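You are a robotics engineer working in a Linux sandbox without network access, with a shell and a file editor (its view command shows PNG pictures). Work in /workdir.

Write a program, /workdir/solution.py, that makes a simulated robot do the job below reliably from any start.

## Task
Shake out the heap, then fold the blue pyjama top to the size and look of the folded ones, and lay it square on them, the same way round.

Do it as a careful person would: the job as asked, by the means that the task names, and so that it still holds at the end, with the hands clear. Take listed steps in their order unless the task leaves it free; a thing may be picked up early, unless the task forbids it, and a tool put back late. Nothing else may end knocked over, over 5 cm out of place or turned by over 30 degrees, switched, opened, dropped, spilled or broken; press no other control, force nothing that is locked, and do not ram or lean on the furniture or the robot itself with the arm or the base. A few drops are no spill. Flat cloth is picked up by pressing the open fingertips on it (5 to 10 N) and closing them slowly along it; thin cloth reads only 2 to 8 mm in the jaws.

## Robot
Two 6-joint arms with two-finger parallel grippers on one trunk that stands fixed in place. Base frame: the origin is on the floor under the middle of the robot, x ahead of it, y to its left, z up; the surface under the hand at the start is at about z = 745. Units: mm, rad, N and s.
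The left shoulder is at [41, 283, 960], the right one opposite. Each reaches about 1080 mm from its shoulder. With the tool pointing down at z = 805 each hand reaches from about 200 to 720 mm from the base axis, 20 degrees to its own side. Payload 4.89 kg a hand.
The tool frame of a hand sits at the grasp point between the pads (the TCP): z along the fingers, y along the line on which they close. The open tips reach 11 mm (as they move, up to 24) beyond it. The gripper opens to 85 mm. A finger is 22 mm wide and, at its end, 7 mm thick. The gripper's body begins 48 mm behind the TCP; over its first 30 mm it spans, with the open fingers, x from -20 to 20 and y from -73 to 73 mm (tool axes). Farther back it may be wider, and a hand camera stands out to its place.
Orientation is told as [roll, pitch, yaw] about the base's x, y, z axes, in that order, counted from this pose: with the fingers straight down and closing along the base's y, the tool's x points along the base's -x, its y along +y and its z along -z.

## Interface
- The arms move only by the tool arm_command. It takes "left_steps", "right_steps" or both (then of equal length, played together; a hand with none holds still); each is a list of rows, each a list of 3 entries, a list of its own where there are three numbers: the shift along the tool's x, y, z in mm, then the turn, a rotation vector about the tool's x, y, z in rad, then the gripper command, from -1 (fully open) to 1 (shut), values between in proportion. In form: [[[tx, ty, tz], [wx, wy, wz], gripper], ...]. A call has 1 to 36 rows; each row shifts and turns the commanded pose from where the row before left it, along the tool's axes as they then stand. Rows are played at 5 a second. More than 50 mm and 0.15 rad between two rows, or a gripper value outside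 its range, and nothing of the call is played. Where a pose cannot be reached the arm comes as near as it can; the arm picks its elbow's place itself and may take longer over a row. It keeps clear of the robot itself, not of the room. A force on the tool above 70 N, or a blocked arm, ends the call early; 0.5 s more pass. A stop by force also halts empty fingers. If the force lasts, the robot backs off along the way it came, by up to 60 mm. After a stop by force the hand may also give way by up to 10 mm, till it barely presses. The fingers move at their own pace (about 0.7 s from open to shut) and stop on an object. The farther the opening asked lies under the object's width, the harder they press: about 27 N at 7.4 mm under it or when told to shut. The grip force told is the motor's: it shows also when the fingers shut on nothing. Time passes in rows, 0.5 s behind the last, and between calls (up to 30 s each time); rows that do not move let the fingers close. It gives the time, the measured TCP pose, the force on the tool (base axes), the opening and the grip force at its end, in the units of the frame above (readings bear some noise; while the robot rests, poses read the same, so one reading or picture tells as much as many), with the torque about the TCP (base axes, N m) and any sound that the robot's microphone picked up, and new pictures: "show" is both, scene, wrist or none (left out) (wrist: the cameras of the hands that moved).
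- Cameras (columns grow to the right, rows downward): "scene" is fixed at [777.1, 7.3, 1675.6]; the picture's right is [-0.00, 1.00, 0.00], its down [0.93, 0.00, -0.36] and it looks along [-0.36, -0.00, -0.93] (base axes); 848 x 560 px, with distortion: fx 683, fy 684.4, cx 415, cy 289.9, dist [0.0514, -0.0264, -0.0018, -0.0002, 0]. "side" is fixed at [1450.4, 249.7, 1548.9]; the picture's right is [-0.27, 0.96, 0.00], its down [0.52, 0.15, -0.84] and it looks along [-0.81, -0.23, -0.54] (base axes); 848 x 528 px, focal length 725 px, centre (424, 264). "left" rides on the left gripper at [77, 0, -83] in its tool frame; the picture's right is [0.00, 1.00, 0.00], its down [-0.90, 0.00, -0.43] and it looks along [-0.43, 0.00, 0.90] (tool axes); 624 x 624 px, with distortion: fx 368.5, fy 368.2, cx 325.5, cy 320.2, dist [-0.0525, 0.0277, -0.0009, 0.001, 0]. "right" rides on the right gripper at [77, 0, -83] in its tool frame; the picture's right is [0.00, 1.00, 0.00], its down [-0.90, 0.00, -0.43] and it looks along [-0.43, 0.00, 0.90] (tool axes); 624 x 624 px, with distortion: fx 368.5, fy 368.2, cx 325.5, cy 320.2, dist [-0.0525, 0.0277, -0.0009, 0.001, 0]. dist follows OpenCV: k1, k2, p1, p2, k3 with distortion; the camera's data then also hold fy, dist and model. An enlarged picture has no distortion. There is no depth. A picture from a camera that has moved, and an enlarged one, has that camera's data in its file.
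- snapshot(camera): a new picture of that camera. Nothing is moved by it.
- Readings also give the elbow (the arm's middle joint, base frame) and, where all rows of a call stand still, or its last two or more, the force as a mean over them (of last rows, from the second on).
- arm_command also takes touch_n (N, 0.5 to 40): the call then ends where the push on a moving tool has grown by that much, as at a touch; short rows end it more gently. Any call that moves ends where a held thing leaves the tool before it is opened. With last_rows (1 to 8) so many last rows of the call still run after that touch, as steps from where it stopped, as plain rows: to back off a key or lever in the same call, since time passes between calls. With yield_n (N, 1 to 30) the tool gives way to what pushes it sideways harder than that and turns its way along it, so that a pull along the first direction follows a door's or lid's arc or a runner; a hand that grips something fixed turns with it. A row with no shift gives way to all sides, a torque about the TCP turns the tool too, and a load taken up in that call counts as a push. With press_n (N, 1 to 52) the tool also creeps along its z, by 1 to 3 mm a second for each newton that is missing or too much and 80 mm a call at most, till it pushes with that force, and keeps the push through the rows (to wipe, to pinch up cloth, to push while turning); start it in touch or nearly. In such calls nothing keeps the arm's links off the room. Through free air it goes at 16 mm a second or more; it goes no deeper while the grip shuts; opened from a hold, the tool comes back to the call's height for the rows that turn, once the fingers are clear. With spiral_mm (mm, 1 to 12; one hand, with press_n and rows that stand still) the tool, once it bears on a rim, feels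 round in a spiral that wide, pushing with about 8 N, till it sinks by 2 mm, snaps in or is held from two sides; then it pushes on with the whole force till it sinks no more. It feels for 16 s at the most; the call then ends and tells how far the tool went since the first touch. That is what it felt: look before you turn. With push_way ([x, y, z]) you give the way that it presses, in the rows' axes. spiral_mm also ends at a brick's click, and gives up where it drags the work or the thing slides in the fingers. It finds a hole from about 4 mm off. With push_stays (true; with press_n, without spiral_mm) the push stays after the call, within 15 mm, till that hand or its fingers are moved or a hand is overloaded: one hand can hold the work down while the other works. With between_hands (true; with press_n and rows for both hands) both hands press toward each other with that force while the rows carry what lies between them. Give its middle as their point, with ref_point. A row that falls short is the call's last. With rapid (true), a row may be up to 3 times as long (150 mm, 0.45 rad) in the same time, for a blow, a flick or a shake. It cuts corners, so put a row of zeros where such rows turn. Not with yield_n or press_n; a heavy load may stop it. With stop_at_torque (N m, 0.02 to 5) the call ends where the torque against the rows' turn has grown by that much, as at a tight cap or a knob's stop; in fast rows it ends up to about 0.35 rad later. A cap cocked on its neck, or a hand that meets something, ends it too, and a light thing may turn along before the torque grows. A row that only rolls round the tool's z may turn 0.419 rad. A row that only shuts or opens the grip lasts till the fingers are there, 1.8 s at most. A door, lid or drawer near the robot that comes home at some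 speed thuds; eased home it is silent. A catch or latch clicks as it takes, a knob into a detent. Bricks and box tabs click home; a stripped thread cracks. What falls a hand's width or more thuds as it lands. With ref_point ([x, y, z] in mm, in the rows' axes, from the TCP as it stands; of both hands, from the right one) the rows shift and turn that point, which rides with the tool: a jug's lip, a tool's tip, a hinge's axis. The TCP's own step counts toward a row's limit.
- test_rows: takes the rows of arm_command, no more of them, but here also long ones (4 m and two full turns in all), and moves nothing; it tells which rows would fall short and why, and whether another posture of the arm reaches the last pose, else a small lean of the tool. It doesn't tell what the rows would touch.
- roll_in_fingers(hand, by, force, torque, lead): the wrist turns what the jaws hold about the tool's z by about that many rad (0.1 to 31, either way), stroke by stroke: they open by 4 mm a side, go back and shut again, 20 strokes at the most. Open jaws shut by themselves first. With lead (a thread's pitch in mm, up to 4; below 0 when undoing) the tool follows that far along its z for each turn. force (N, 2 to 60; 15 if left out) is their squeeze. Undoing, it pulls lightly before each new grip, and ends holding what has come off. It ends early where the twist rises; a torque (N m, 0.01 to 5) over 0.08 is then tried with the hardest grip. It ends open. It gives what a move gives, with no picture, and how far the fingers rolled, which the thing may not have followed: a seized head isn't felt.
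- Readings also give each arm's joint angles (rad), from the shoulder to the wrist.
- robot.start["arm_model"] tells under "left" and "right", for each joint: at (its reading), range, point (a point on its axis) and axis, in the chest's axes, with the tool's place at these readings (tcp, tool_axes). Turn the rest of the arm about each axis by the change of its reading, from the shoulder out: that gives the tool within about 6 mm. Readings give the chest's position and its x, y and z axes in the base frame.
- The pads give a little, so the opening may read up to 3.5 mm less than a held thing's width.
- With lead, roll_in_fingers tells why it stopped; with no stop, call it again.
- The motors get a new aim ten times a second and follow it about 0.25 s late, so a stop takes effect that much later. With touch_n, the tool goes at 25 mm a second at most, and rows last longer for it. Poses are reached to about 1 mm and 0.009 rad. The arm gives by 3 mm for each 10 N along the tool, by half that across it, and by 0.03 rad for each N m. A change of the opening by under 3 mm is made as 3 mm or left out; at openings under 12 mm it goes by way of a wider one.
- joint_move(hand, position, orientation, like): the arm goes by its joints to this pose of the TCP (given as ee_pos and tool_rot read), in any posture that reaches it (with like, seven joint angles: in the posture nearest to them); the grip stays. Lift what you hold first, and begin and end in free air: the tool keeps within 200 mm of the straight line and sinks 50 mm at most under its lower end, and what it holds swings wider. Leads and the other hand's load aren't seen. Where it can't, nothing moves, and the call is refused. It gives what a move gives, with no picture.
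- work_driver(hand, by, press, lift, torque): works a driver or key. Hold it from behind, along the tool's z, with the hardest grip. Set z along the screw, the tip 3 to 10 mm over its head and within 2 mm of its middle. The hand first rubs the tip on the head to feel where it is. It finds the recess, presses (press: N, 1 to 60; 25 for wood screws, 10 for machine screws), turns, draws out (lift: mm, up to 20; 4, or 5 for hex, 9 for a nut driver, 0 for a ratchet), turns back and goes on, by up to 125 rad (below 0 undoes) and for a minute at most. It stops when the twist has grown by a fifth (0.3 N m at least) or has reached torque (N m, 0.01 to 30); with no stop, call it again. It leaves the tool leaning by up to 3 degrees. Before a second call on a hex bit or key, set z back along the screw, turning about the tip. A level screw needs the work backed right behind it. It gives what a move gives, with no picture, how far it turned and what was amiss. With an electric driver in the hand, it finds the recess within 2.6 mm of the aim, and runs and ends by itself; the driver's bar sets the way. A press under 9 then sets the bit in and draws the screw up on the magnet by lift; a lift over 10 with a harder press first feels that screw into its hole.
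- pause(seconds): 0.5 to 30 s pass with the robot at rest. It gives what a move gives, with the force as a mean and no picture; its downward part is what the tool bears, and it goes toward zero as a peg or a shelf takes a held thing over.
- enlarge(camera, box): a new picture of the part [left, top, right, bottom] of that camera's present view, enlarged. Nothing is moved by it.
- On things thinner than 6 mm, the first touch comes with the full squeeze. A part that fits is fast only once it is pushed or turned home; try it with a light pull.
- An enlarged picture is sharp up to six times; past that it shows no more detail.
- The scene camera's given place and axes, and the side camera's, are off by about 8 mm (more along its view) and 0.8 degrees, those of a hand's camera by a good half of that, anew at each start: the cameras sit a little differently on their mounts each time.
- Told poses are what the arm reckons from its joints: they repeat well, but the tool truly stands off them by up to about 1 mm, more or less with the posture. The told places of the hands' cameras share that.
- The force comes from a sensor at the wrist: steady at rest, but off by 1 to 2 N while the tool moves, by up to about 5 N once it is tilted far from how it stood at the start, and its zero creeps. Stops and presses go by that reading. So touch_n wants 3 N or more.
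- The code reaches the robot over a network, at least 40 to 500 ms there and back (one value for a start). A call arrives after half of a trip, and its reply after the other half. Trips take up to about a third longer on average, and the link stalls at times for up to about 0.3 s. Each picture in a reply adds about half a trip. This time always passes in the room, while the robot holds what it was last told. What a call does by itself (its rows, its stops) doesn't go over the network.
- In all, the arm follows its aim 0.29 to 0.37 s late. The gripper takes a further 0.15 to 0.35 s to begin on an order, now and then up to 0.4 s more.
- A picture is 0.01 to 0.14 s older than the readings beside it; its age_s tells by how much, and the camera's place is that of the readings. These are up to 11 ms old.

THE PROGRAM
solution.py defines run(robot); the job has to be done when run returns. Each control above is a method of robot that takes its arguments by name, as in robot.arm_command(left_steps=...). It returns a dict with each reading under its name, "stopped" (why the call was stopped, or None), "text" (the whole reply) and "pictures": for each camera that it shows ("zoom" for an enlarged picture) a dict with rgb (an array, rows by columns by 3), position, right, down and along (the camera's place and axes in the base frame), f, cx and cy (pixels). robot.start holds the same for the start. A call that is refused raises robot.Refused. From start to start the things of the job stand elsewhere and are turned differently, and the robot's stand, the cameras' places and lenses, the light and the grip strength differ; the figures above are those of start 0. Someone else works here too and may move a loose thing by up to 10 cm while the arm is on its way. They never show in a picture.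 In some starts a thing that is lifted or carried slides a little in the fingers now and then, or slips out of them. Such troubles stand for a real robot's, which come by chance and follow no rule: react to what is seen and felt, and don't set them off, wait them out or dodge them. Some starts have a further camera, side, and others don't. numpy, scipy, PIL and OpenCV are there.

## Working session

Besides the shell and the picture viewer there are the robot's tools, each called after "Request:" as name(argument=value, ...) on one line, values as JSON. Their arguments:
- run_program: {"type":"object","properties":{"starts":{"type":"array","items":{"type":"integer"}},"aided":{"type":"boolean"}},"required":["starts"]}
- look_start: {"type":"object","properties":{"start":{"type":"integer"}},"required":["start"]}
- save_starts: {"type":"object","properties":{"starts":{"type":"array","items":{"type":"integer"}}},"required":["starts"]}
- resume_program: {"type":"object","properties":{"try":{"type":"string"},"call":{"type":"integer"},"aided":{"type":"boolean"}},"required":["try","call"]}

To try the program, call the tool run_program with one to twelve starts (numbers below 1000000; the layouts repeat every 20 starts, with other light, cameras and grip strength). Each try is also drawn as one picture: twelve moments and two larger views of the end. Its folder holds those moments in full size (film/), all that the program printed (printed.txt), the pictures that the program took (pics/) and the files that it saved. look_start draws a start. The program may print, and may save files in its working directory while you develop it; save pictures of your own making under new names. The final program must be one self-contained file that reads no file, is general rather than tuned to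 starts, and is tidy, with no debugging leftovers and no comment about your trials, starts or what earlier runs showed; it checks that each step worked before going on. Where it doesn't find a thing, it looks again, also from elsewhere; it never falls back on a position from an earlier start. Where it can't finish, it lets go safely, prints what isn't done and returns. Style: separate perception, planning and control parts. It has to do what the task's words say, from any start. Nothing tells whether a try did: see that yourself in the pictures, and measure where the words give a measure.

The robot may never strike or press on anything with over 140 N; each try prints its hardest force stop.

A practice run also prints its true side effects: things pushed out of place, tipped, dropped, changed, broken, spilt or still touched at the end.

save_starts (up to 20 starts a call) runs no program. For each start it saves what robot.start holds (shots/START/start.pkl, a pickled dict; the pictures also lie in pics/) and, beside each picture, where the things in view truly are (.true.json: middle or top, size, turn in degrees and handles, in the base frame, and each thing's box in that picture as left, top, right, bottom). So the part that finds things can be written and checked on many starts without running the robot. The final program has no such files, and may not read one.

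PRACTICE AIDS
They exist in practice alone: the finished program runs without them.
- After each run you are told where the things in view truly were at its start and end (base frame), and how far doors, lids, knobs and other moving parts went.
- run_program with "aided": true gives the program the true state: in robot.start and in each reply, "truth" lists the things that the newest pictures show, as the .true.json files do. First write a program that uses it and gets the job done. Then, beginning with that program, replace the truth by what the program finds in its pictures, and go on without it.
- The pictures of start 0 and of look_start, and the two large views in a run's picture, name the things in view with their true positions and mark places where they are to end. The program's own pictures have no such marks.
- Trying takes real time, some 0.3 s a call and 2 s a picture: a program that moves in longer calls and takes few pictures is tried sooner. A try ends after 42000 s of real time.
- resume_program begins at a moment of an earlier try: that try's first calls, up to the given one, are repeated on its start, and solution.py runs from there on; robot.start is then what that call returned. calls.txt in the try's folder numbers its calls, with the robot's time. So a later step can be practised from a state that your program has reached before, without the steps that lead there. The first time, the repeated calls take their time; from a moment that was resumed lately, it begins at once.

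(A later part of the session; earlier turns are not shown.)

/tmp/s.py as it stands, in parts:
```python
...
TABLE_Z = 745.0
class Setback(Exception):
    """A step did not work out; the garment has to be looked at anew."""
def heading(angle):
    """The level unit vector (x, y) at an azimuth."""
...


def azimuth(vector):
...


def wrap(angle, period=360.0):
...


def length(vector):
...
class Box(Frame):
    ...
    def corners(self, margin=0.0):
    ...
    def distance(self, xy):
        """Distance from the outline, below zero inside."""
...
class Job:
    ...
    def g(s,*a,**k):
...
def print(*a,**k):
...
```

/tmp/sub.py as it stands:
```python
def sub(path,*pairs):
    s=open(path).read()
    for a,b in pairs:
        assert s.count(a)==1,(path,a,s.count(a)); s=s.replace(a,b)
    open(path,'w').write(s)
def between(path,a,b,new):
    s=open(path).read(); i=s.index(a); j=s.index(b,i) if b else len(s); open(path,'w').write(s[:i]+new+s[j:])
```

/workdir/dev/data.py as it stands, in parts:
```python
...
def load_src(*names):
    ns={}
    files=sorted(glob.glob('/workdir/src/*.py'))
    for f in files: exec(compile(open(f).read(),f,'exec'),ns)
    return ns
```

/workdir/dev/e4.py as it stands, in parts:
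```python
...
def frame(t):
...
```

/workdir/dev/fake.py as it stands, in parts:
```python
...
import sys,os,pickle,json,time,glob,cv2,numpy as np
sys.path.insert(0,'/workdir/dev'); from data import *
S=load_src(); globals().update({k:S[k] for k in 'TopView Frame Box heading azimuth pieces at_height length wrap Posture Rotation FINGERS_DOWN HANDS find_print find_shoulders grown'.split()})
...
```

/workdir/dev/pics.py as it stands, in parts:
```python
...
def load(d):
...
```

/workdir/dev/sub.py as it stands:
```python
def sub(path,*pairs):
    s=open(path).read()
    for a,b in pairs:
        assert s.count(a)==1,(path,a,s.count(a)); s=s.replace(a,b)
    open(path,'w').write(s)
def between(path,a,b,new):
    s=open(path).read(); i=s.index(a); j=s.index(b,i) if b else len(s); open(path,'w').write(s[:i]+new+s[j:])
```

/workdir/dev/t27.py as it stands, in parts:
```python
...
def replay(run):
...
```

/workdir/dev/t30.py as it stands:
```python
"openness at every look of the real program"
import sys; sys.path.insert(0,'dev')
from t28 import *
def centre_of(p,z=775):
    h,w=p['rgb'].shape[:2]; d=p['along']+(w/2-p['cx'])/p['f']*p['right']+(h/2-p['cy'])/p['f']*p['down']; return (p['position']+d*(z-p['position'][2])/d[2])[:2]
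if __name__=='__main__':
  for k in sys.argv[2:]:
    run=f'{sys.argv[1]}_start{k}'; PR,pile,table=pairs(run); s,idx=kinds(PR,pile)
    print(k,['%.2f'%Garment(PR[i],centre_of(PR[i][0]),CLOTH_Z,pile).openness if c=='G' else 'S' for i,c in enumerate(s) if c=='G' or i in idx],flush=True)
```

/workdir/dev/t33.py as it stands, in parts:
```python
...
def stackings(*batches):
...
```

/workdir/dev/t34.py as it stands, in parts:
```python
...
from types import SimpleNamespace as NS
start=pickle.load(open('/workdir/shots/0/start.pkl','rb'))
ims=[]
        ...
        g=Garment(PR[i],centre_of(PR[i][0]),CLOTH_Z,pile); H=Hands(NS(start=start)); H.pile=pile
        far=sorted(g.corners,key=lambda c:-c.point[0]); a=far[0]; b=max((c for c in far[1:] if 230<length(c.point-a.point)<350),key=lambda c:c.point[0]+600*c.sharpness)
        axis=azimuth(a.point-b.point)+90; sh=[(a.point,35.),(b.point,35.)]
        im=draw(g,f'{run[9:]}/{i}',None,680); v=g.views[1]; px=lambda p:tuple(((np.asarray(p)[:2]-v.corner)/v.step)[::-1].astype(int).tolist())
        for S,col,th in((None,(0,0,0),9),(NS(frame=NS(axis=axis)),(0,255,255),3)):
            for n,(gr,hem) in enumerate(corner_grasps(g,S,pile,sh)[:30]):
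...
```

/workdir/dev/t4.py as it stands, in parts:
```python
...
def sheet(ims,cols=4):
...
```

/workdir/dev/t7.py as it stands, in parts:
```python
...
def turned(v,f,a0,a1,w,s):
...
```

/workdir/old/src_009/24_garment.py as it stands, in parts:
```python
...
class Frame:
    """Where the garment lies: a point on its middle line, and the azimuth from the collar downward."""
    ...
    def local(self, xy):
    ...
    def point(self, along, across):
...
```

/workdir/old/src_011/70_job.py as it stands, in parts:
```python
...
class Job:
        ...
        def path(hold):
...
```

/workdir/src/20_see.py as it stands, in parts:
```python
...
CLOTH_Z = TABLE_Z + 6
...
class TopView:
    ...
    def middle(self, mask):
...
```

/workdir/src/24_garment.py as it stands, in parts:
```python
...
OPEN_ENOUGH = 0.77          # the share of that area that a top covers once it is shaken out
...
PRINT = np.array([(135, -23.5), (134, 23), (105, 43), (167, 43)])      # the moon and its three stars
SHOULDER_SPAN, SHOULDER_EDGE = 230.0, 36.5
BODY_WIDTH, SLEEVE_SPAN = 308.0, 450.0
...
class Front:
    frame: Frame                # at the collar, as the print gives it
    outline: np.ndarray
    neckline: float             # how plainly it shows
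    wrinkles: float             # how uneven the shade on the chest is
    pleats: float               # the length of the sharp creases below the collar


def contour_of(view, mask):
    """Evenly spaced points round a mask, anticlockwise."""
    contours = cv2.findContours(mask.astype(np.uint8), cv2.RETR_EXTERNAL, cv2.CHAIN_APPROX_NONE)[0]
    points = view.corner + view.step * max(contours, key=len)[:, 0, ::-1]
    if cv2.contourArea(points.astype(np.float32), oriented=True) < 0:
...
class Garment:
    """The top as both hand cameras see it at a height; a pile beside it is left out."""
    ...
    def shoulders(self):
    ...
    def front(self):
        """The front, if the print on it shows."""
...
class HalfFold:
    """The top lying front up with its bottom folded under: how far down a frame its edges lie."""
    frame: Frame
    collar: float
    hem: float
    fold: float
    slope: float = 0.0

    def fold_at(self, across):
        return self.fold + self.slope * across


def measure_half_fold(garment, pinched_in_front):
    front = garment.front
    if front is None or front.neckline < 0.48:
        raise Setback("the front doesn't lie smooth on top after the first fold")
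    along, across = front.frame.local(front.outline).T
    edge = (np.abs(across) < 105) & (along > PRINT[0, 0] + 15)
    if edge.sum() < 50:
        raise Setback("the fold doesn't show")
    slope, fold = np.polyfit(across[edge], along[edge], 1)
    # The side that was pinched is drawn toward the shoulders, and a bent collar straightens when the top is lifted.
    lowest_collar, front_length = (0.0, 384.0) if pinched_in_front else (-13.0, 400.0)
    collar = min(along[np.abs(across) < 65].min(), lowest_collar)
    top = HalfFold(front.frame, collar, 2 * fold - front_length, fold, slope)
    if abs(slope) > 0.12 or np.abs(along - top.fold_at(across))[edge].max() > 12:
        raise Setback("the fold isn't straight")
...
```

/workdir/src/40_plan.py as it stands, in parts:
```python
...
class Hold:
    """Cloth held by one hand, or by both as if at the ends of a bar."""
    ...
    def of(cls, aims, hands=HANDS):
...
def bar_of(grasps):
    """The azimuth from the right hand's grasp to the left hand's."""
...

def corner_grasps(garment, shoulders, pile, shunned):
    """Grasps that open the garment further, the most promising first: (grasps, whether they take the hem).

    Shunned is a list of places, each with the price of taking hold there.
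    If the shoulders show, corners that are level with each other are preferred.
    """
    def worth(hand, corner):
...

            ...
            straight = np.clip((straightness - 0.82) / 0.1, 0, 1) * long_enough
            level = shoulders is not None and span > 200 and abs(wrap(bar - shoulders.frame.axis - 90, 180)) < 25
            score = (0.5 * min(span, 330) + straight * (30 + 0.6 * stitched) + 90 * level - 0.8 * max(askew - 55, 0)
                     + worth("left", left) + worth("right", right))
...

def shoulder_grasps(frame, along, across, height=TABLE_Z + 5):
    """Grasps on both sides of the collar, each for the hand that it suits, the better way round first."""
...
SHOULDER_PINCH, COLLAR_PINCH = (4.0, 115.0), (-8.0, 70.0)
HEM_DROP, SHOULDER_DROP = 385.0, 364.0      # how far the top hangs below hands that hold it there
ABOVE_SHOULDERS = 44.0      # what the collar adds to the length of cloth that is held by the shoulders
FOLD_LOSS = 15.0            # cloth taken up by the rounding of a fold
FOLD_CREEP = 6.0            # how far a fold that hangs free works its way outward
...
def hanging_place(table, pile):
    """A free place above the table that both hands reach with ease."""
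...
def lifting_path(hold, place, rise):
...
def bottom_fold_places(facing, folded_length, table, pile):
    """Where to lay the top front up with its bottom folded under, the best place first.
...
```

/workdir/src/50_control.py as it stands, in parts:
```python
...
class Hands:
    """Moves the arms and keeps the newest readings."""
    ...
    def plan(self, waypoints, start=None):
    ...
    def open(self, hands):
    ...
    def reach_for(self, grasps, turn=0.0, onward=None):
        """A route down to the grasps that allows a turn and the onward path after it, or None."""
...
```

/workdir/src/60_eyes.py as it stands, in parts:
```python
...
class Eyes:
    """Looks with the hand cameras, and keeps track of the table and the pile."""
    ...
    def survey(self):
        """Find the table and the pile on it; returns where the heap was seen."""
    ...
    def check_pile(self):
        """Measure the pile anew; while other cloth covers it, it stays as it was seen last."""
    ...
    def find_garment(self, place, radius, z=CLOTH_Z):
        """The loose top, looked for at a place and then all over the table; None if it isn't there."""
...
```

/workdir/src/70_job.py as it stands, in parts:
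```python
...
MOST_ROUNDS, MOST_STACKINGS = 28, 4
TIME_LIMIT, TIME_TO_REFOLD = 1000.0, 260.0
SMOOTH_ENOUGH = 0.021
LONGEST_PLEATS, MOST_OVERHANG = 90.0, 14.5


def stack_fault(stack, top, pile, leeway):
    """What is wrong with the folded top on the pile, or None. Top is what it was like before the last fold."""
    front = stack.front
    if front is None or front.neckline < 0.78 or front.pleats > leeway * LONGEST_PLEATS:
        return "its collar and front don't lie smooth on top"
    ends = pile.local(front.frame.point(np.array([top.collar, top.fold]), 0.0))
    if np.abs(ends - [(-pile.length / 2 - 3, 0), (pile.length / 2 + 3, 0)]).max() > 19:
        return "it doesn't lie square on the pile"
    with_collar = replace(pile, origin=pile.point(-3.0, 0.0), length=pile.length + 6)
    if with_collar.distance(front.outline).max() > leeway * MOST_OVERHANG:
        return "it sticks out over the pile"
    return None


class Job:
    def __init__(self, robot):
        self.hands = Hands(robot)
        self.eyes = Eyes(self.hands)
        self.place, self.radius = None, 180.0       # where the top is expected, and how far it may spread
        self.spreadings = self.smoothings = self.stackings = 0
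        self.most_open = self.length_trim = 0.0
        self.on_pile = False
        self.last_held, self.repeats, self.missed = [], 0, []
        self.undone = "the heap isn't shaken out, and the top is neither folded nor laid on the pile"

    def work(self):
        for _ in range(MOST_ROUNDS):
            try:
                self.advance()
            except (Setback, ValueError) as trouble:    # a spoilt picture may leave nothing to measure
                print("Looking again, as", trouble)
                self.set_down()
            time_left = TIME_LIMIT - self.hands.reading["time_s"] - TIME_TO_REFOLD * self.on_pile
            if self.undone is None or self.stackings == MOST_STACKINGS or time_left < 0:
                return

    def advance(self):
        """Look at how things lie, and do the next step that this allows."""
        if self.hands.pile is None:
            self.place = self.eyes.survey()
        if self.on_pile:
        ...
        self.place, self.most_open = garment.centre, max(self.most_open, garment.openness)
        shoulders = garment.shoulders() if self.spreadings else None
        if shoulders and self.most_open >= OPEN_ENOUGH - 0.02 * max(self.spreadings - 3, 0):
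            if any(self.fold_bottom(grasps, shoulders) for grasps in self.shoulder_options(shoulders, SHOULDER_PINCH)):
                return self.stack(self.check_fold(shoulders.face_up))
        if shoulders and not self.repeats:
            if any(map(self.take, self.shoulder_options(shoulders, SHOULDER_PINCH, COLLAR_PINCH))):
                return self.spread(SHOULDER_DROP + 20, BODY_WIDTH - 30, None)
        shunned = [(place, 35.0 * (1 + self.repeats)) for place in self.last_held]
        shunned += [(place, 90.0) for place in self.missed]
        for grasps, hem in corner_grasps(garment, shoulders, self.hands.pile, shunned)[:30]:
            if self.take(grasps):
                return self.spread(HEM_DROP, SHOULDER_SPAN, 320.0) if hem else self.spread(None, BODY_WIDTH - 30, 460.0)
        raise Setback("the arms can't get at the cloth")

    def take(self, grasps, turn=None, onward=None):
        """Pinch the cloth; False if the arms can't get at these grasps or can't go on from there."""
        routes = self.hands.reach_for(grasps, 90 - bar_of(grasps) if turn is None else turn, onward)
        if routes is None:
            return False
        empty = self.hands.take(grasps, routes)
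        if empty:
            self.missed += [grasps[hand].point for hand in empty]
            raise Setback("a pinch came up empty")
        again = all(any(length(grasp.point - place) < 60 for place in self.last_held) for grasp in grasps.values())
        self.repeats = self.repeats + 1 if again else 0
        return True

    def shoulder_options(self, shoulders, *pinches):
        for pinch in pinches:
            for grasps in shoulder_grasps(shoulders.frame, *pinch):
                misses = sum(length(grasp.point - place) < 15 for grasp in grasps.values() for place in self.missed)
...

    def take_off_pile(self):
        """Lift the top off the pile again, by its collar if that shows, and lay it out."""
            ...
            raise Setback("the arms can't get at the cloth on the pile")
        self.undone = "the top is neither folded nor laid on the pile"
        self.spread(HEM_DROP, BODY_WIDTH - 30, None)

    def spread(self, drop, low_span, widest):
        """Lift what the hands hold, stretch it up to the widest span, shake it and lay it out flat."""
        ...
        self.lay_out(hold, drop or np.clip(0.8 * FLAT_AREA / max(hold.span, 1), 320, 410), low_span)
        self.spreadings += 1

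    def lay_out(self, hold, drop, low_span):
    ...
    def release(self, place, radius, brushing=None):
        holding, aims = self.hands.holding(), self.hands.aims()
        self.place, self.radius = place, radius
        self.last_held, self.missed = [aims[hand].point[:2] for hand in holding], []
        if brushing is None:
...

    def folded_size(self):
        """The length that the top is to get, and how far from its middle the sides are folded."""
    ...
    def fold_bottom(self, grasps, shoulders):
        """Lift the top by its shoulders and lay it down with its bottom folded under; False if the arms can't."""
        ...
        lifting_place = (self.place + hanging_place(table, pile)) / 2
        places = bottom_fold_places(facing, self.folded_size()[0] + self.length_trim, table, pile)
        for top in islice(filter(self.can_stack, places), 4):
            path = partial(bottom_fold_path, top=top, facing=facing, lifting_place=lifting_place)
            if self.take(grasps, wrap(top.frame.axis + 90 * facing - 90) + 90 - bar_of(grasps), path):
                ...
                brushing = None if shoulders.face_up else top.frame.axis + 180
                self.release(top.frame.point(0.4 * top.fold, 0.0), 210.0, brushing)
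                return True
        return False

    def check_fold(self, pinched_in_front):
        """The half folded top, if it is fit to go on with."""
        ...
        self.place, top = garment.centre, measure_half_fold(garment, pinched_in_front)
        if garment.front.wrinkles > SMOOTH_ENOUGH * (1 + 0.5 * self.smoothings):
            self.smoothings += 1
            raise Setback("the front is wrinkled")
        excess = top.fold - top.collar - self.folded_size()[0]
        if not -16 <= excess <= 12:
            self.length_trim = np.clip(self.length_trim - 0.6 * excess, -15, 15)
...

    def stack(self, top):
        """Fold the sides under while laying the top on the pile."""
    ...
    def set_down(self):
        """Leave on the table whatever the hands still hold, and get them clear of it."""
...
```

View /tmp/m.png

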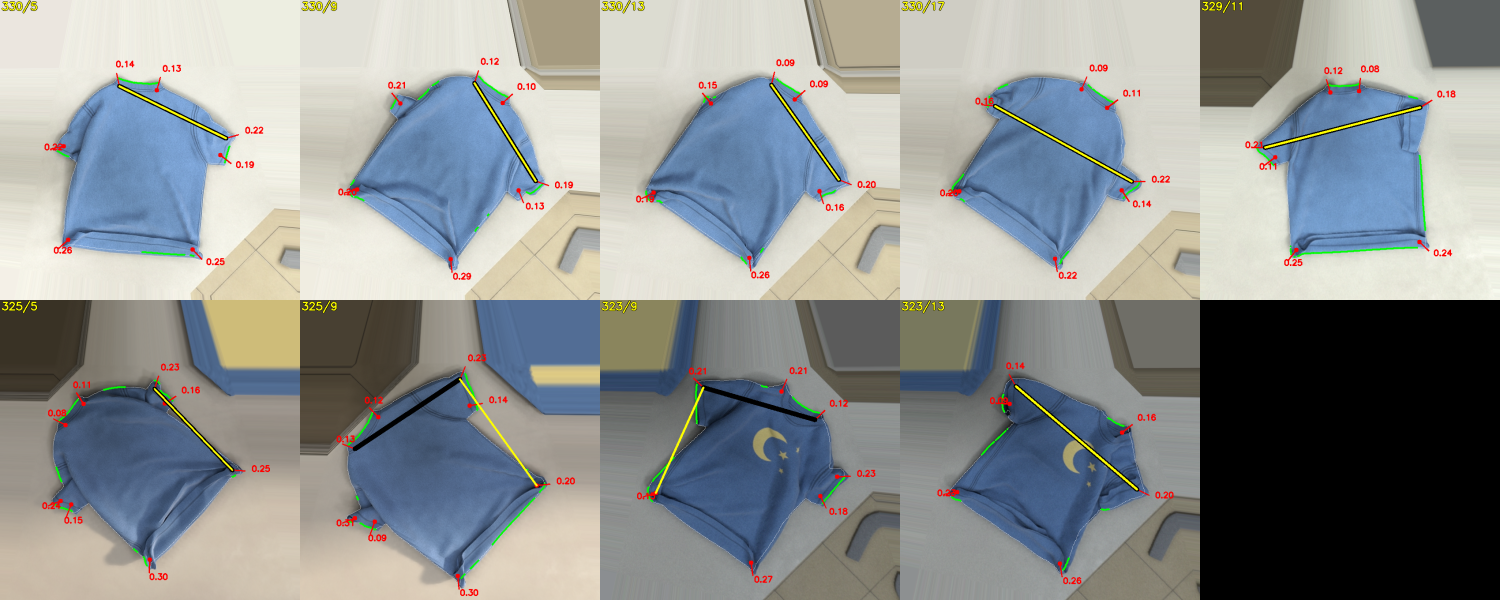

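```bash
cd /workdir; cat > /tmp/p.py <<'EOF'
import sys; sys.path.insert(0,'/workdir/dev')
from sub import *
D='/workdir/src/'
sub(D+'40_plan.py',
('def corner_grasps(garment, shoulders, pile, shunned):','''def mirrored(first, second, spine):
    """Whether two points lie well apart on either side of a frame's axis, about level with each other."""
    (first_along, first_across), (second_along, second_across) = spine.local(first), spine.local(second)
    return (first_across * second_across < 0 and min(abs(first_across), abs(second_across)) > 85
            and abs(first_along - second_along) < 0.47 * abs(first_across - second_across))


def corner_grasps(garment, spine, pile, shunned):'''),
('''    Shunned is a list of places, each with the price of taking hold there.
    If the shoulders show, corners that are level with each other are preferred.
''','''    Spine is a frame along the middle of the body, if that is known; corners that mirror each other are preferred then.
    Shunned is a list of places, each with the price of taking hold there.
'''),
('''            level = shoulders is not None and span > 200 and abs(wrap(bar - shoulders.frame.axis - 90, 180)) < 25
''','''            level = spine is not None and mirrored(left.point, right.point, spine)
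'''),
('''FOLD_LOSS = 15.0 ''','''FRONT_PINCH_LOSS = 9.0      # by how much less it adds if the shoulders were pinched from the front
FOLD_LOSS = 15.0 '''))
sub(D+'24_garment.py',
('''    fold: float
    slope: float = 0.0
''','''    fold: float
    slope: float = 0.0
    tucked: float = 0.0         # how much of the collar is bent under
'''),
('''    collar = min(along[np.abs(across) < 65].min(), lowest_collar)
    top = HalfFold(front.frame, collar, 2 * fold - front_length, fold, slope)
''','''    collar = along[np.abs(across) < 65].min()
    top = HalfFold(front.frame, min(collar, lowest_collar), 2 * fold - front_length, fold, slope, max(collar, 0.0))
'''))
sub(D+'70_job.py',
('''SMOOTH_ENOUGH = 0.021
''','''DEEPEST_WRINKLES, MOST_TUCKED = 0.021, 9.0
'''),
('''        return "it sticks out over the pile"
''','''        return "it sticks out over the pile"
    along, across = front.frame.local(front.outline).T
    if (along[np.abs(across) > 62] < top.collar + 2 - 20 * (leeway - 1)).any():
        return "its hem shows above the shoulders"
'''),
('''        self.spreadings = self.smoothings = self.stackings = 0
''','''        self.spine = None                           # along the middle of the body, after it was laid out by the hem
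        self.spreadings = self.smoothings = self.folds_in_a_row = self.stackings = 0
'''),
('''        shoulders = garment.shoulders() if self.spreadings else None
        if shoulders and self.most_open >= OPEN_ENOUGH - 0.02 * max(self.spreadings - 3, 0):
            if any(self.fold_bottom(grasps, shoulders) for grasps in self.shoulder_options(shoulders, SHOULDER_PINCH)):
                return self.stack(self.check_fold(shoulders.face_up))
        if shoulders and not self.repeats:
            if any(map(self.take, self.shoulder_options(shoulders, SHOULDER_PINCH, COLLAR_PINCH))):
                return self.spread(SHOULDER_DROP + 20, BODY_WIDTH - 30, None)
        shunned = [(place, 35.0 * (1 + self.repeats)) for place in self.last_held]
        shunned += [(place, 90.0) for place in self.missed]
        for grasps, hem in corner_grasps(garment, shoulders, self.hands.pile, shunned)[:30]:
            if self.take(grasps):
                return self.spread(HEM_DROP, SHOULDER_SPAN, 320.0) if hem else self.spread(None, BODY_WIDTH - 30, 460.0)
        raise Setback("the arms can't get at the cloth")
''','''        shoulders = garment.shoulders() if self.spreadings else None
        # Under the shoulders of a half folded top lies its hem, which a pinch there may take along.
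        if shoulders and self.folds_in_a_row < 2:
            open_enough = self.most_open >= OPEN_ENOUGH - 0.02 * max(self.spreadings - 3, 0)
            for grasps in self.shoulder_options(shoulders, SHOULDER_PINCH) if open_enough else []:
                if self.fold_bottom(grasps, shoulders):
                    return self.stack(self.check_fold(shoulders.face_up))
            for grasps in self.shoulder_options(shoulders, SHOULDER_PINCH, COLLAR_PINCH):
                if not self.repeats and self.take(grasps):
                    return self.spread(SHOULDER_DROP + 20, BODY_WIDTH - 30, None)
        return self.open_further(garment, shoulders.frame if shoulders else self.spine)

    def open_further(self, garment, spine):
        """Shake the top out by its most promising corners."""
        shunned = [(place, 35.0 * (1 + self.repeats)) for place in self.last_held]
        shunned += [(place, 90.0) for place in self.missed]
        for grasps, hem in corner_grasps(garment, spine, self.hands.pile, shunned)[:30]:
            if self.take(grasps):
                if not hem:
                    return self.spread(None, BODY_WIDTH - 30, 460.0)
                self.spread(HEM_DROP, SHOULDER_SPAN, 320.0)
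                left, right = self.last_held
                self.spine = Frame((left + right) / 2, float(azimuth(left - right)) + 90)
                return None
        raise Setback("the arms can't get at the cloth")
'''),
('''        self.spreadings += 1
''','''        self.spreadings, self.folds_in_a_row = self.spreadings + 1, 0
'''),
('''        self.place, self.radius = place, radius
        self.last_held''','''        self.place, self.radius, self.spine = place, radius, None
        self.last_held'''),
('''        places = bottom_fold_places(facing, self.folded_size()[0] + self.length_trim, table, pile)
        for top in islice(filter(self.can_stack, places), 4):
''','''        folded_length = self.folded_size()[0] + self.length_trim + FRONT_PINCH_LOSS * shoulders.face_up
        for top in islice(filter(self.can_stack, bottom_fold_places(facing, folded_length, table, pile)), 4):
'''),
('''                self.undone = "the top is neither folded nor laid on the pile"
                waypoints''','''                self.undone = "the top is neither folded nor laid on the pile"
                self.folds_in_a_row += 1
                waypoints'''),
('''        if garment.front.wrinkles > SMOOTH_ENOUGH * (1 + 0.5 * self.smoothings):
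            self.smoothings += 1
            raise Setback("the front is wrinkled")
''','''        if max(garment.front.wrinkles / DEEPEST_WRINKLES, top.tucked / MOST_TUCKED) > 1 + 0.5 * self.smoothings:
            self.smoothings += 1
            raise Setback("the front is wrinkled or its collar is bent under")
'''))
EOF
python3 /tmp/p.py; python3 - <<'EOF'
s=open('/workdir/dev/t34.py').read()
s=s.replace("key=lambda c:c.point[0]+600*c.sharpness)","key=lambda c:c.point[0]+600*c.sharpness)\n        if i==9 and '330' not in run: b=min(g.corners,key=lambda c:length(c.point-([893,-32] if '325' in run else [941,4])))")
s=s.replace("NS(frame=NS(axis=axis))","Frame((a.point+b.point)/2,axis)")
open('/workdir/dev/t34.py','w').write(s)
EOF
rm -f /tmp/m.png; python3 dev/t34.py; ls /tmp/m.png
```

```text
028_start330 5 False 0 False [[808.0, 216.0], [690.0, -26.0]]
028_start330 5 True 0 False [[808.0, 216.0], [826.0, -152.0]]
028_start330 9 False 0 False [[864.0, 334.0], [642.0, 194.0]]
028_start330 9 True 0 False [[864.0, 334.0], [688.0, 27.0]]
028_start330 13 False 0 False [[861.0, 345.0], [646.0, 192.0]]
028_start330 13 True 0 False [[861.0, 345.0], [688.0, 54.0]]
028_start330 17 False 0 False [[863.0, 274.0], [693.0, -37.0]]
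028_start330 17 True 0 False [[863.0, 274.0], [693.0, -37.0]]
028_start329 11 False 0 False [[715.0, -14.0], [806.0, -366.0]]
028_start329 11 True 0 False [[715.0, -14.0], [806.0, -366.0]]
028_start325 5 False 0 False [[901.0, -9.0], [717.0, -185.0]]
028_start325 5 True 0 False [[901.0, -9.0], [751.0, -345.0]]
028_start325 9 False 0 False [[651.0, -206.0], [810.0, -445.0]]
028_start325 9 True 0 False [[651.0, -206.0], [967.0, -445.0]]
027_start323 9 False 0 False [[775.0, 366.0], [703.0, 112.0]]
027_start323 9 True 0 False [[905.0, 416.0], [703.0, 112.0]]
027_start323 13 False 0 False [[934.0, 409.0], [699.0, 134.0]]
027_start323 13 True 0 False [[934.0, 409.0], [699.0, 134.0]]
/tmp/m.png
```

```bash
cd /workdir; sed -i "s/if i==9 and '330' not in run:/if '325' in run or (i==9 and '323' in run):/" dev/t34.py; rm -f /tmp/m.png; python3 dev/t34.py | grep True; ls /tmp/m.png
```

```text
028_start330 5 True 0 False [[808.0, 216.0], [826.0, -152.0]]
028_start330 9 True 0 False [[864.0, 334.0], [688.0, 27.0]]
028_start330 13 True 0 False [[861.0, 345.0], [688.0, 54.0]]
028_start330 17 True 0 False [[863.0, 274.0], [693.0, -37.0]]
028_start329 11 True 0 False [[715.0, -14.0], [806.0, -366.0]]
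028_start325 5 True 0 False [[717.0, -185.0], [970.0, -398.0]]
028_start325 9 True 0 False [[651.0, -206.0], [967.0, -445.0]]
027_start323 9 True 0 False [[905.0, 416.0], [703.0, 112.0]]
027_start323 13 True 0 False [[934.0, 409.0], [699.0, 134.0]]
/tmp/m.png
```

View /tmp/m.png

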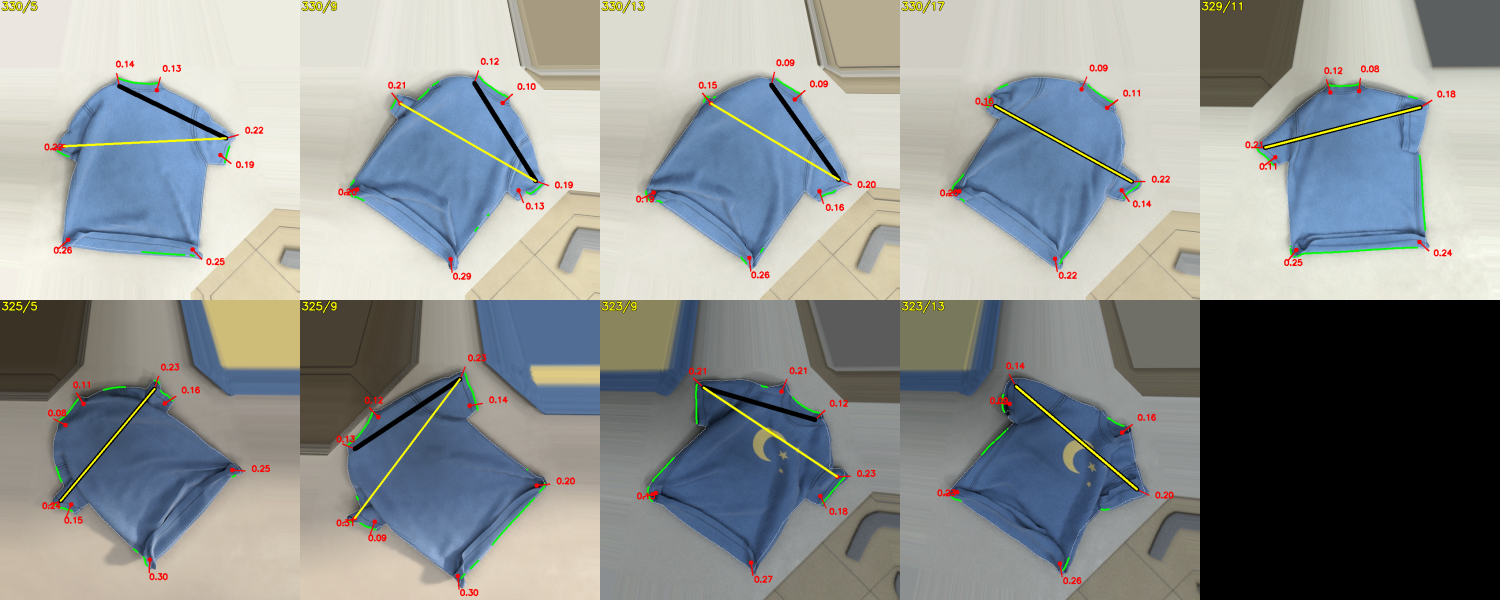

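```bash
cd /workdir; cat > dev/t35.py <<'EOF'
import sys; sys.path.insert(0,'dev')
from t33 import *
from types import SimpleNamespace as NS
start=pickle.load(open('/workdir/shots/0/start.pkl','rb')); ims=[]
for run,i,half,st,pile in stackings('027','028'):
    g=Garment(half,centre_of(half[0]),CLOTH_Z,pile); f=g.front.frame; H=Hands(NS(start=start)); H.pile=pile
    im,px=turned(g.views[1],f,-60,270,250,.5); sh=[(f.point(40.,s*115.),35.) for s in(1,-1)]
    for c in g.corners: cv2.circle(im,px(c.point),2,(0,0,255),-1)
    for n,(gr,hem) in enumerate(corner_grasps(g,f,pile,sh)[:30]):
        if H.reach_for(gr,90-bar_of(gr)):
            p=[x.point for x in gr.values()]; cv2.line(im,px(p[0]),px(p[-1]),(0,255,255),2); cv2.putText(im,f'{run[9:]} n{n}'+' hem'*hem,(3,14),0,.5,(0,0,255),1); break
    ims.append(im)
sheet(ims,6)
EOF
rm -f /tmp/m.png; python3 dev/t35.py; ls /tmp/m.png
```

```text
Traceback (most recent call last):
  File "/workdir/dev/t35.py", line 11, in <module>
    p=[x.point for x in gr.values()]; cv2.line(im,px(p[0]),px(p[-1]),(0,255,255),2); cv2.putText(im,f'{run[9:]} n{n}'+' hem'*hem,(3,14),0,.5,(0,0,255),1); break
                                                                                                                      ~~~~~~^~~~
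TypeError: can't multiply sequence by non-int of type 'numpy.bool'
ls: cannot access '/tmp/m.png': No such file or directory
```

```bash
cd /workdir; sed -i "s/' hem'\*hem/' hem'*int(hem)/" dev/t35.py; python3 dev/t35.py; ls /tmp/m.png
```

```text
/tmp/m.png
```

View /tmp/m.png

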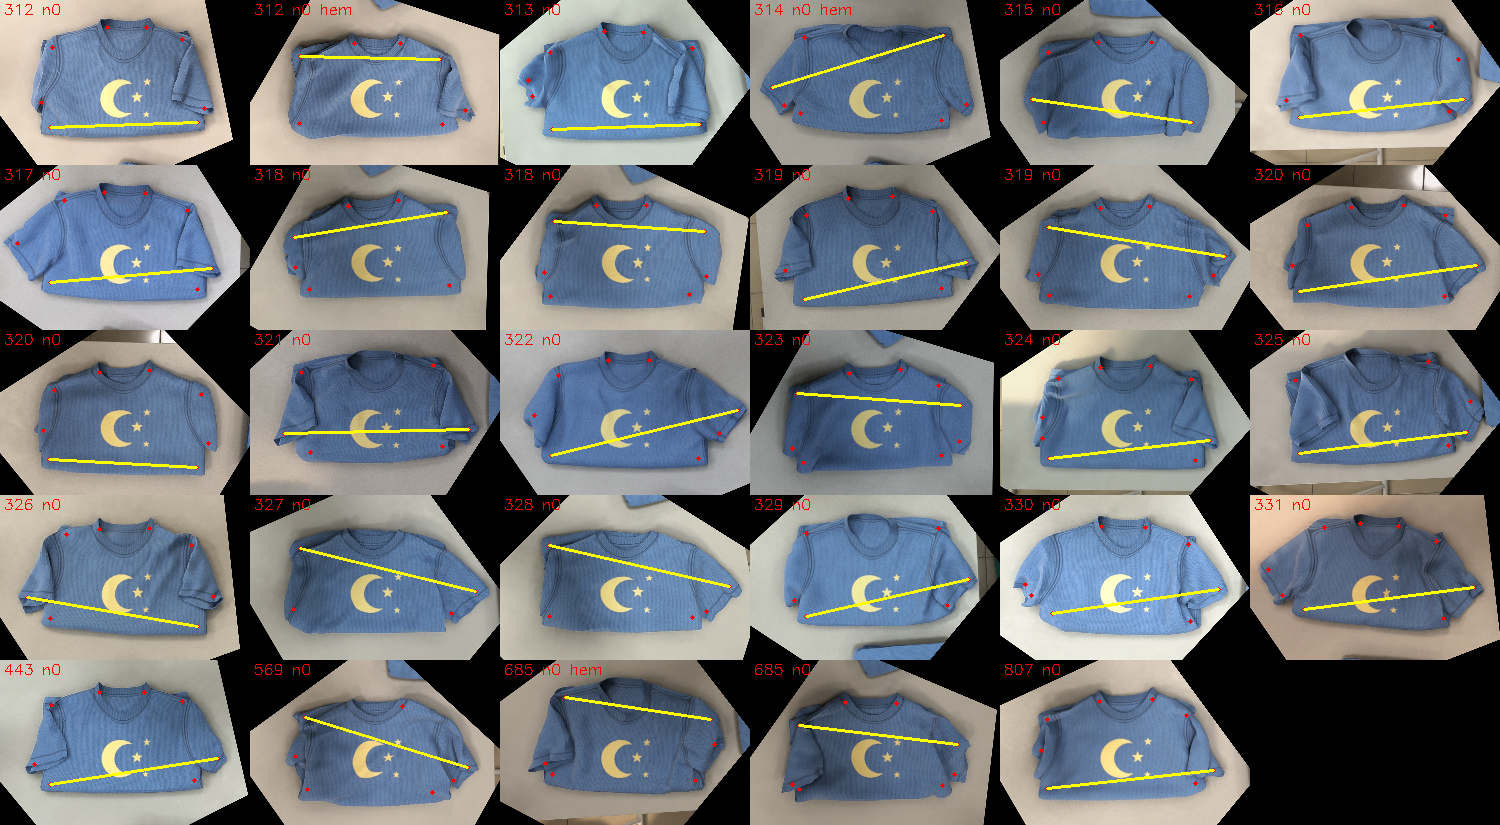

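```bash
cd /workdir; cat > /tmp/p.py <<'EOF'
import sys; sys.path.insert(0,'/workdir/dev')
from sub import *
D='/workdir/src/'
sub(D+'24_garment.py',
('''    pleats: float               # the length of the sharp creases below the collar
''','''    pleats: float               # the length of the sharp creases below the collar

    def top_edge(self, inner, outer):
        """How far down the frame the outline begins, between two distances from the middle."""
        along, across = self.frame.local(self.outline).T
        return float(along[(inner <= np.abs(across)) & (np.abs(across) < outer)].min())
'''),
('''    collar = along[np.abs(across) < 65].min()
''','''    collar = front.top_edge(0, 65)
'''))
between(D+'70_job.py','def stack_fault','    def take(self, grasps','''def stack_fault(stack, top, pile, leeway):
    """What is wrong with the folded top on the pile, or None. Top is what it was like before the last fold."""
    front = stack.front
    if front is None or front.neckline < 0.78 or front.pleats > leeway * LONGEST_PLEATS:
        return "its collar and front don't lie smooth on top"
    ends = pile.local(front.frame.point(np.array([top.collar, top.fold]), 0.0))
    if np.abs(ends - [(-pile.length / 2 - 3, 0), (pile.length / 2 + 3, 0)]).max() > 19:
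        return "it doesn't lie square on the pile"
    with_collar = replace(pile, origin=pile.point(-3.0, 0.0), length=pile.length + 6)
    if with_collar.distance(front.outline).max() > leeway * MOST_OVERHANG:
        return "it sticks out over the pile"
    if top.collar + SHOULDER_SLOPE - front.top_edge(62, np.inf) > leeway * MOST_OVERHANG:
        return "its hem shows above the shoulders"
    return None


class Job:
    def __init__(self, robot):
        self.hands = Hands(robot)
        self.eyes = Eyes(self.hands)
        self.place, self.radius = None, 180.0       # where the top is expected, and how far it may spread
        self.spine = None                           # along the middle of the body, after it was laid out by the hem
        self.spreadings = self.smoothings = self.stackings = 0
        self.most_open = self.length_trim = 0.0
        self.half_folded = self.on_pile = False
        self.last_held, self.repeats, self.missed = [], 0, []
        self.undone = "the heap isn't shaken out, and the top is neither folded nor laid on the pile"

    def time_left(self):
        return TIME_LIMIT - self.hands.reading["time_s"]

    def work(self):
        for _ in range(MOST_ROUNDS):
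            try:
                self.advance()
            except (Setback, ValueError) as trouble:    # a spoilt picture may leave nothing to measure
                print("Looking again, as", trouble)
                self.set_down()
            if self.undone is None or self.stackings == MOST_STACKINGS or self.time_left() < TIME_TO_REFOLD * self.on_pile:
                return

    def advance(self):
        """Look at how things lie, and do the next step that this allows."""
        if self.hands.pile is None:
            self.place = self.eyes.survey()
        if self.on_pile:
            return self.take_off_pile()
        self.eyes.check_pile()
        garment = self.eyes.find_garment(self.place, self.radius)
        if garment is None:
            self.on_pile = True
            raise Setback("the top doesn't lie loose on the table")
        self.place, self.most_open = garment.centre, max(self.most_open, garment.openness)
        if self.half_folded:
            return self.unfold(garment)
        shoulders = garment.shoulders() if self.spreadings else None
        if shoulders is None:
            return self.open_further(garment, self.spine)
        if self.most_open >= OPEN_ENOUGH - 0.02 * max(self.spreadings - 3, 0):
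            if any(self.fold_bottom(grasps, shoulders) for grasps in self.shoulder_options(shoulders.frame, SHOULDER_PINCH)):
                return self.stack(self.check_fold(shoulders.face_up))
        if not self.repeats and any(map(self.take, self.shoulder_options(shoulders.frame, SHOULDER_PINCH, COLLAR_PINCH))):
            return self.spread(SHOULDER_DROP + 20, BODY_WIDTH - 30, None)
        return self.open_further(garment, shoulders.frame)

    def open_further(self, garment, spine):
        """Shake the top out by its most promising corners."""
        shunned = [(place, 35.0 * (1 + self.repeats)) for place in self.last_held]
        shunned += [(place, 90.0) for place in self.missed]
        for grasps, hem in corner_grasps(garment, spine, self.hands.pile, shunned)[:30]:
            if self.take(grasps):
                return self.spread_by_hem() if hem else self.spread(None, BODY_WIDTH - 30, 460.0)
        raise Setback("the arms can't get at the cloth")

    def spread_by_hem(self):
        self.spread(HEM_DROP, SHOULDER_SPAN, 320.0)
        left, right = self.last_held
        self.spine = Frame((left + right) / 2, float(azimuth(left - right)) + 90)

    def unfold(self, garment):
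        """Undo a half fold. It is lifted by the collar, as a pinch at the shoulders would take the hem along."""
        front = garment.front
        if front:
            pinches = [(front.top_edge(0, 65) + along, across) for along, across in UNFOLDING_PINCHES]
            if any(map(self.take, self.shoulder_options(front.frame, *pinches))):
                return self.spread(HEM_DROP, BODY_WIDTH - 30, None)
        return self.open_further(garment, front and front.frame)

''')
sub(D+'70_job.py',
('''    def shoulder_options(self, shoulders, *pinches):''','''    def shoulder_options(self, frame, *pinches):'''),
('''shoulder_grasps(shoulders.frame, *pinch)''','''shoulder_grasps(frame, *pinch)'''),
('''        self.spreadings, self.folds_in_a_row = self.spreadings + 1, 0
''','''        self.spreadings += 1
'''),
('''        self.place, self.radius, self.spine = place, radius, None
''','''        self.place, self.radius, self.spine, self.half_folded = place, radius, None, False
'''),
('''                self.folds_in_a_row += 1
''',''),
('''210.0, brushing)
''','''210.0, brushing)
                self.half_folded = True
'''),
('''        if max(garment.front.wrinkles /''','''        if self.time_left() < TIME_TO_REFOLD:
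            return top
        if max(garment.front.wrinkles /'''),
('if not -16 <= excess <= 12:','if not -16 <= excess <= 13:'))
sub(D+'24_garment.py',('SHOULDER_SPAN, SHOULDER_EDGE = 230.0, 36.5','SHOULDER_SPAN, SHOULDER_EDGE, SHOULDER_SLOPE = 230.0, 36.5, 17.0'))
sub(D+'40_plan.py',('''HEM_DROP, SHOULDER_DROP =''','''UNFOLDING_PINCHES = ((17.0, 58.0), (27.0, 72.0))      # down from the collar's points, and across
HEM_DROP, SHOULDER_DROP ='''))
EOF
python3 /tmp/p.py; cat > dev/t35.py <<'EOF'
import sys; sys.path.insert(0,'dev')
from t33 import *
from types import SimpleNamespace as NS
start=pickle.load(open('/workdir/shots/0/start.pkl','rb')); ims=[]
for run,i,half,st,pile in stackings('027','028'):
    g=Garment(half,centre_of(half[0]),CLOTH_Z,pile); fr=g.front; f=fr.frame; J=Job(NS(start=start)); H=J.hands; H.pile=pile
    im,px=turned(g.views[1],f,-60,120,125,1.)
    for n,gr in enumerate(J.shoulder_options(f,*[(fr.top_edge(0,65)+a,c) for a,c in UNFOLDING_PINCHES])):
        r=H.reach_for(gr,90-bar_of(gr))
        if r:
            for h,x in gr.items():
                w=heading(r[1][-1][h].yaw+90); n_=heading(r[1][-1][h].yaw)
                for s in(1,-1): cv2.line(im,px(x.point+s*19*w-11*n_),px(x.point+s*19*w+11*n_),(0,255,255),2)
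            hold=Hold.of(r[1][-1],gr); ok=H.plan(lifting_path(hold,hanging_place(replay(run)[3],pile),HEM_DROP+25),r[1][-1])
            cv2.putText(im,f'{run[9:]} n{n} lift{int(bool(ok))}',(3,14),0,.5,(0,0,255),1); break
    ims.append(im)
    h=Garment(half,centre_of(half[0]),TABLE_Z+16,pile); t=measure_half_fold(h,wrap(f.axis)<90); print(run[9:],i,round(t.tucked),stack_fault(Garment(st,pile.origin,pile.top+28),t,pile,1.0),end=' | ')
sheet(ims,6)
EOF
rm -f /tmp/m.png; python3 dev/t35.py; ls /tmp/m.png
```

```text
312 8 0 it sticks out over the pile | 312 20 10 its hem shows above the shoulders | 313 8 0 None | 314 8 0 None | 315 8 8 None | 316 8 0 None | 317 8 0 None | 318 16 0 it sticks out over the pile | 318 28 3 None | 319 12 0 it sticks out over the pile | 319 20 5 None | 320 8 5 its collar and front don't lie smooth on top | 320 16 5 None | 321 8 0 None | 322 8 0 None | 323 20 3 None | 324 32 0 None | 325 20 0 None | 326 8 0 None | 327 8 11 its hem shows above the shoulders | 328 8 13 None | 329 18 0 None | 330 24 0 None | 331 8 0 None | 443 14 0 None | 569 12 17 None | 685 8 0 it sticks out over the pile | 685 18 8 None | 807 8 2 None | /tmp/m.png
```

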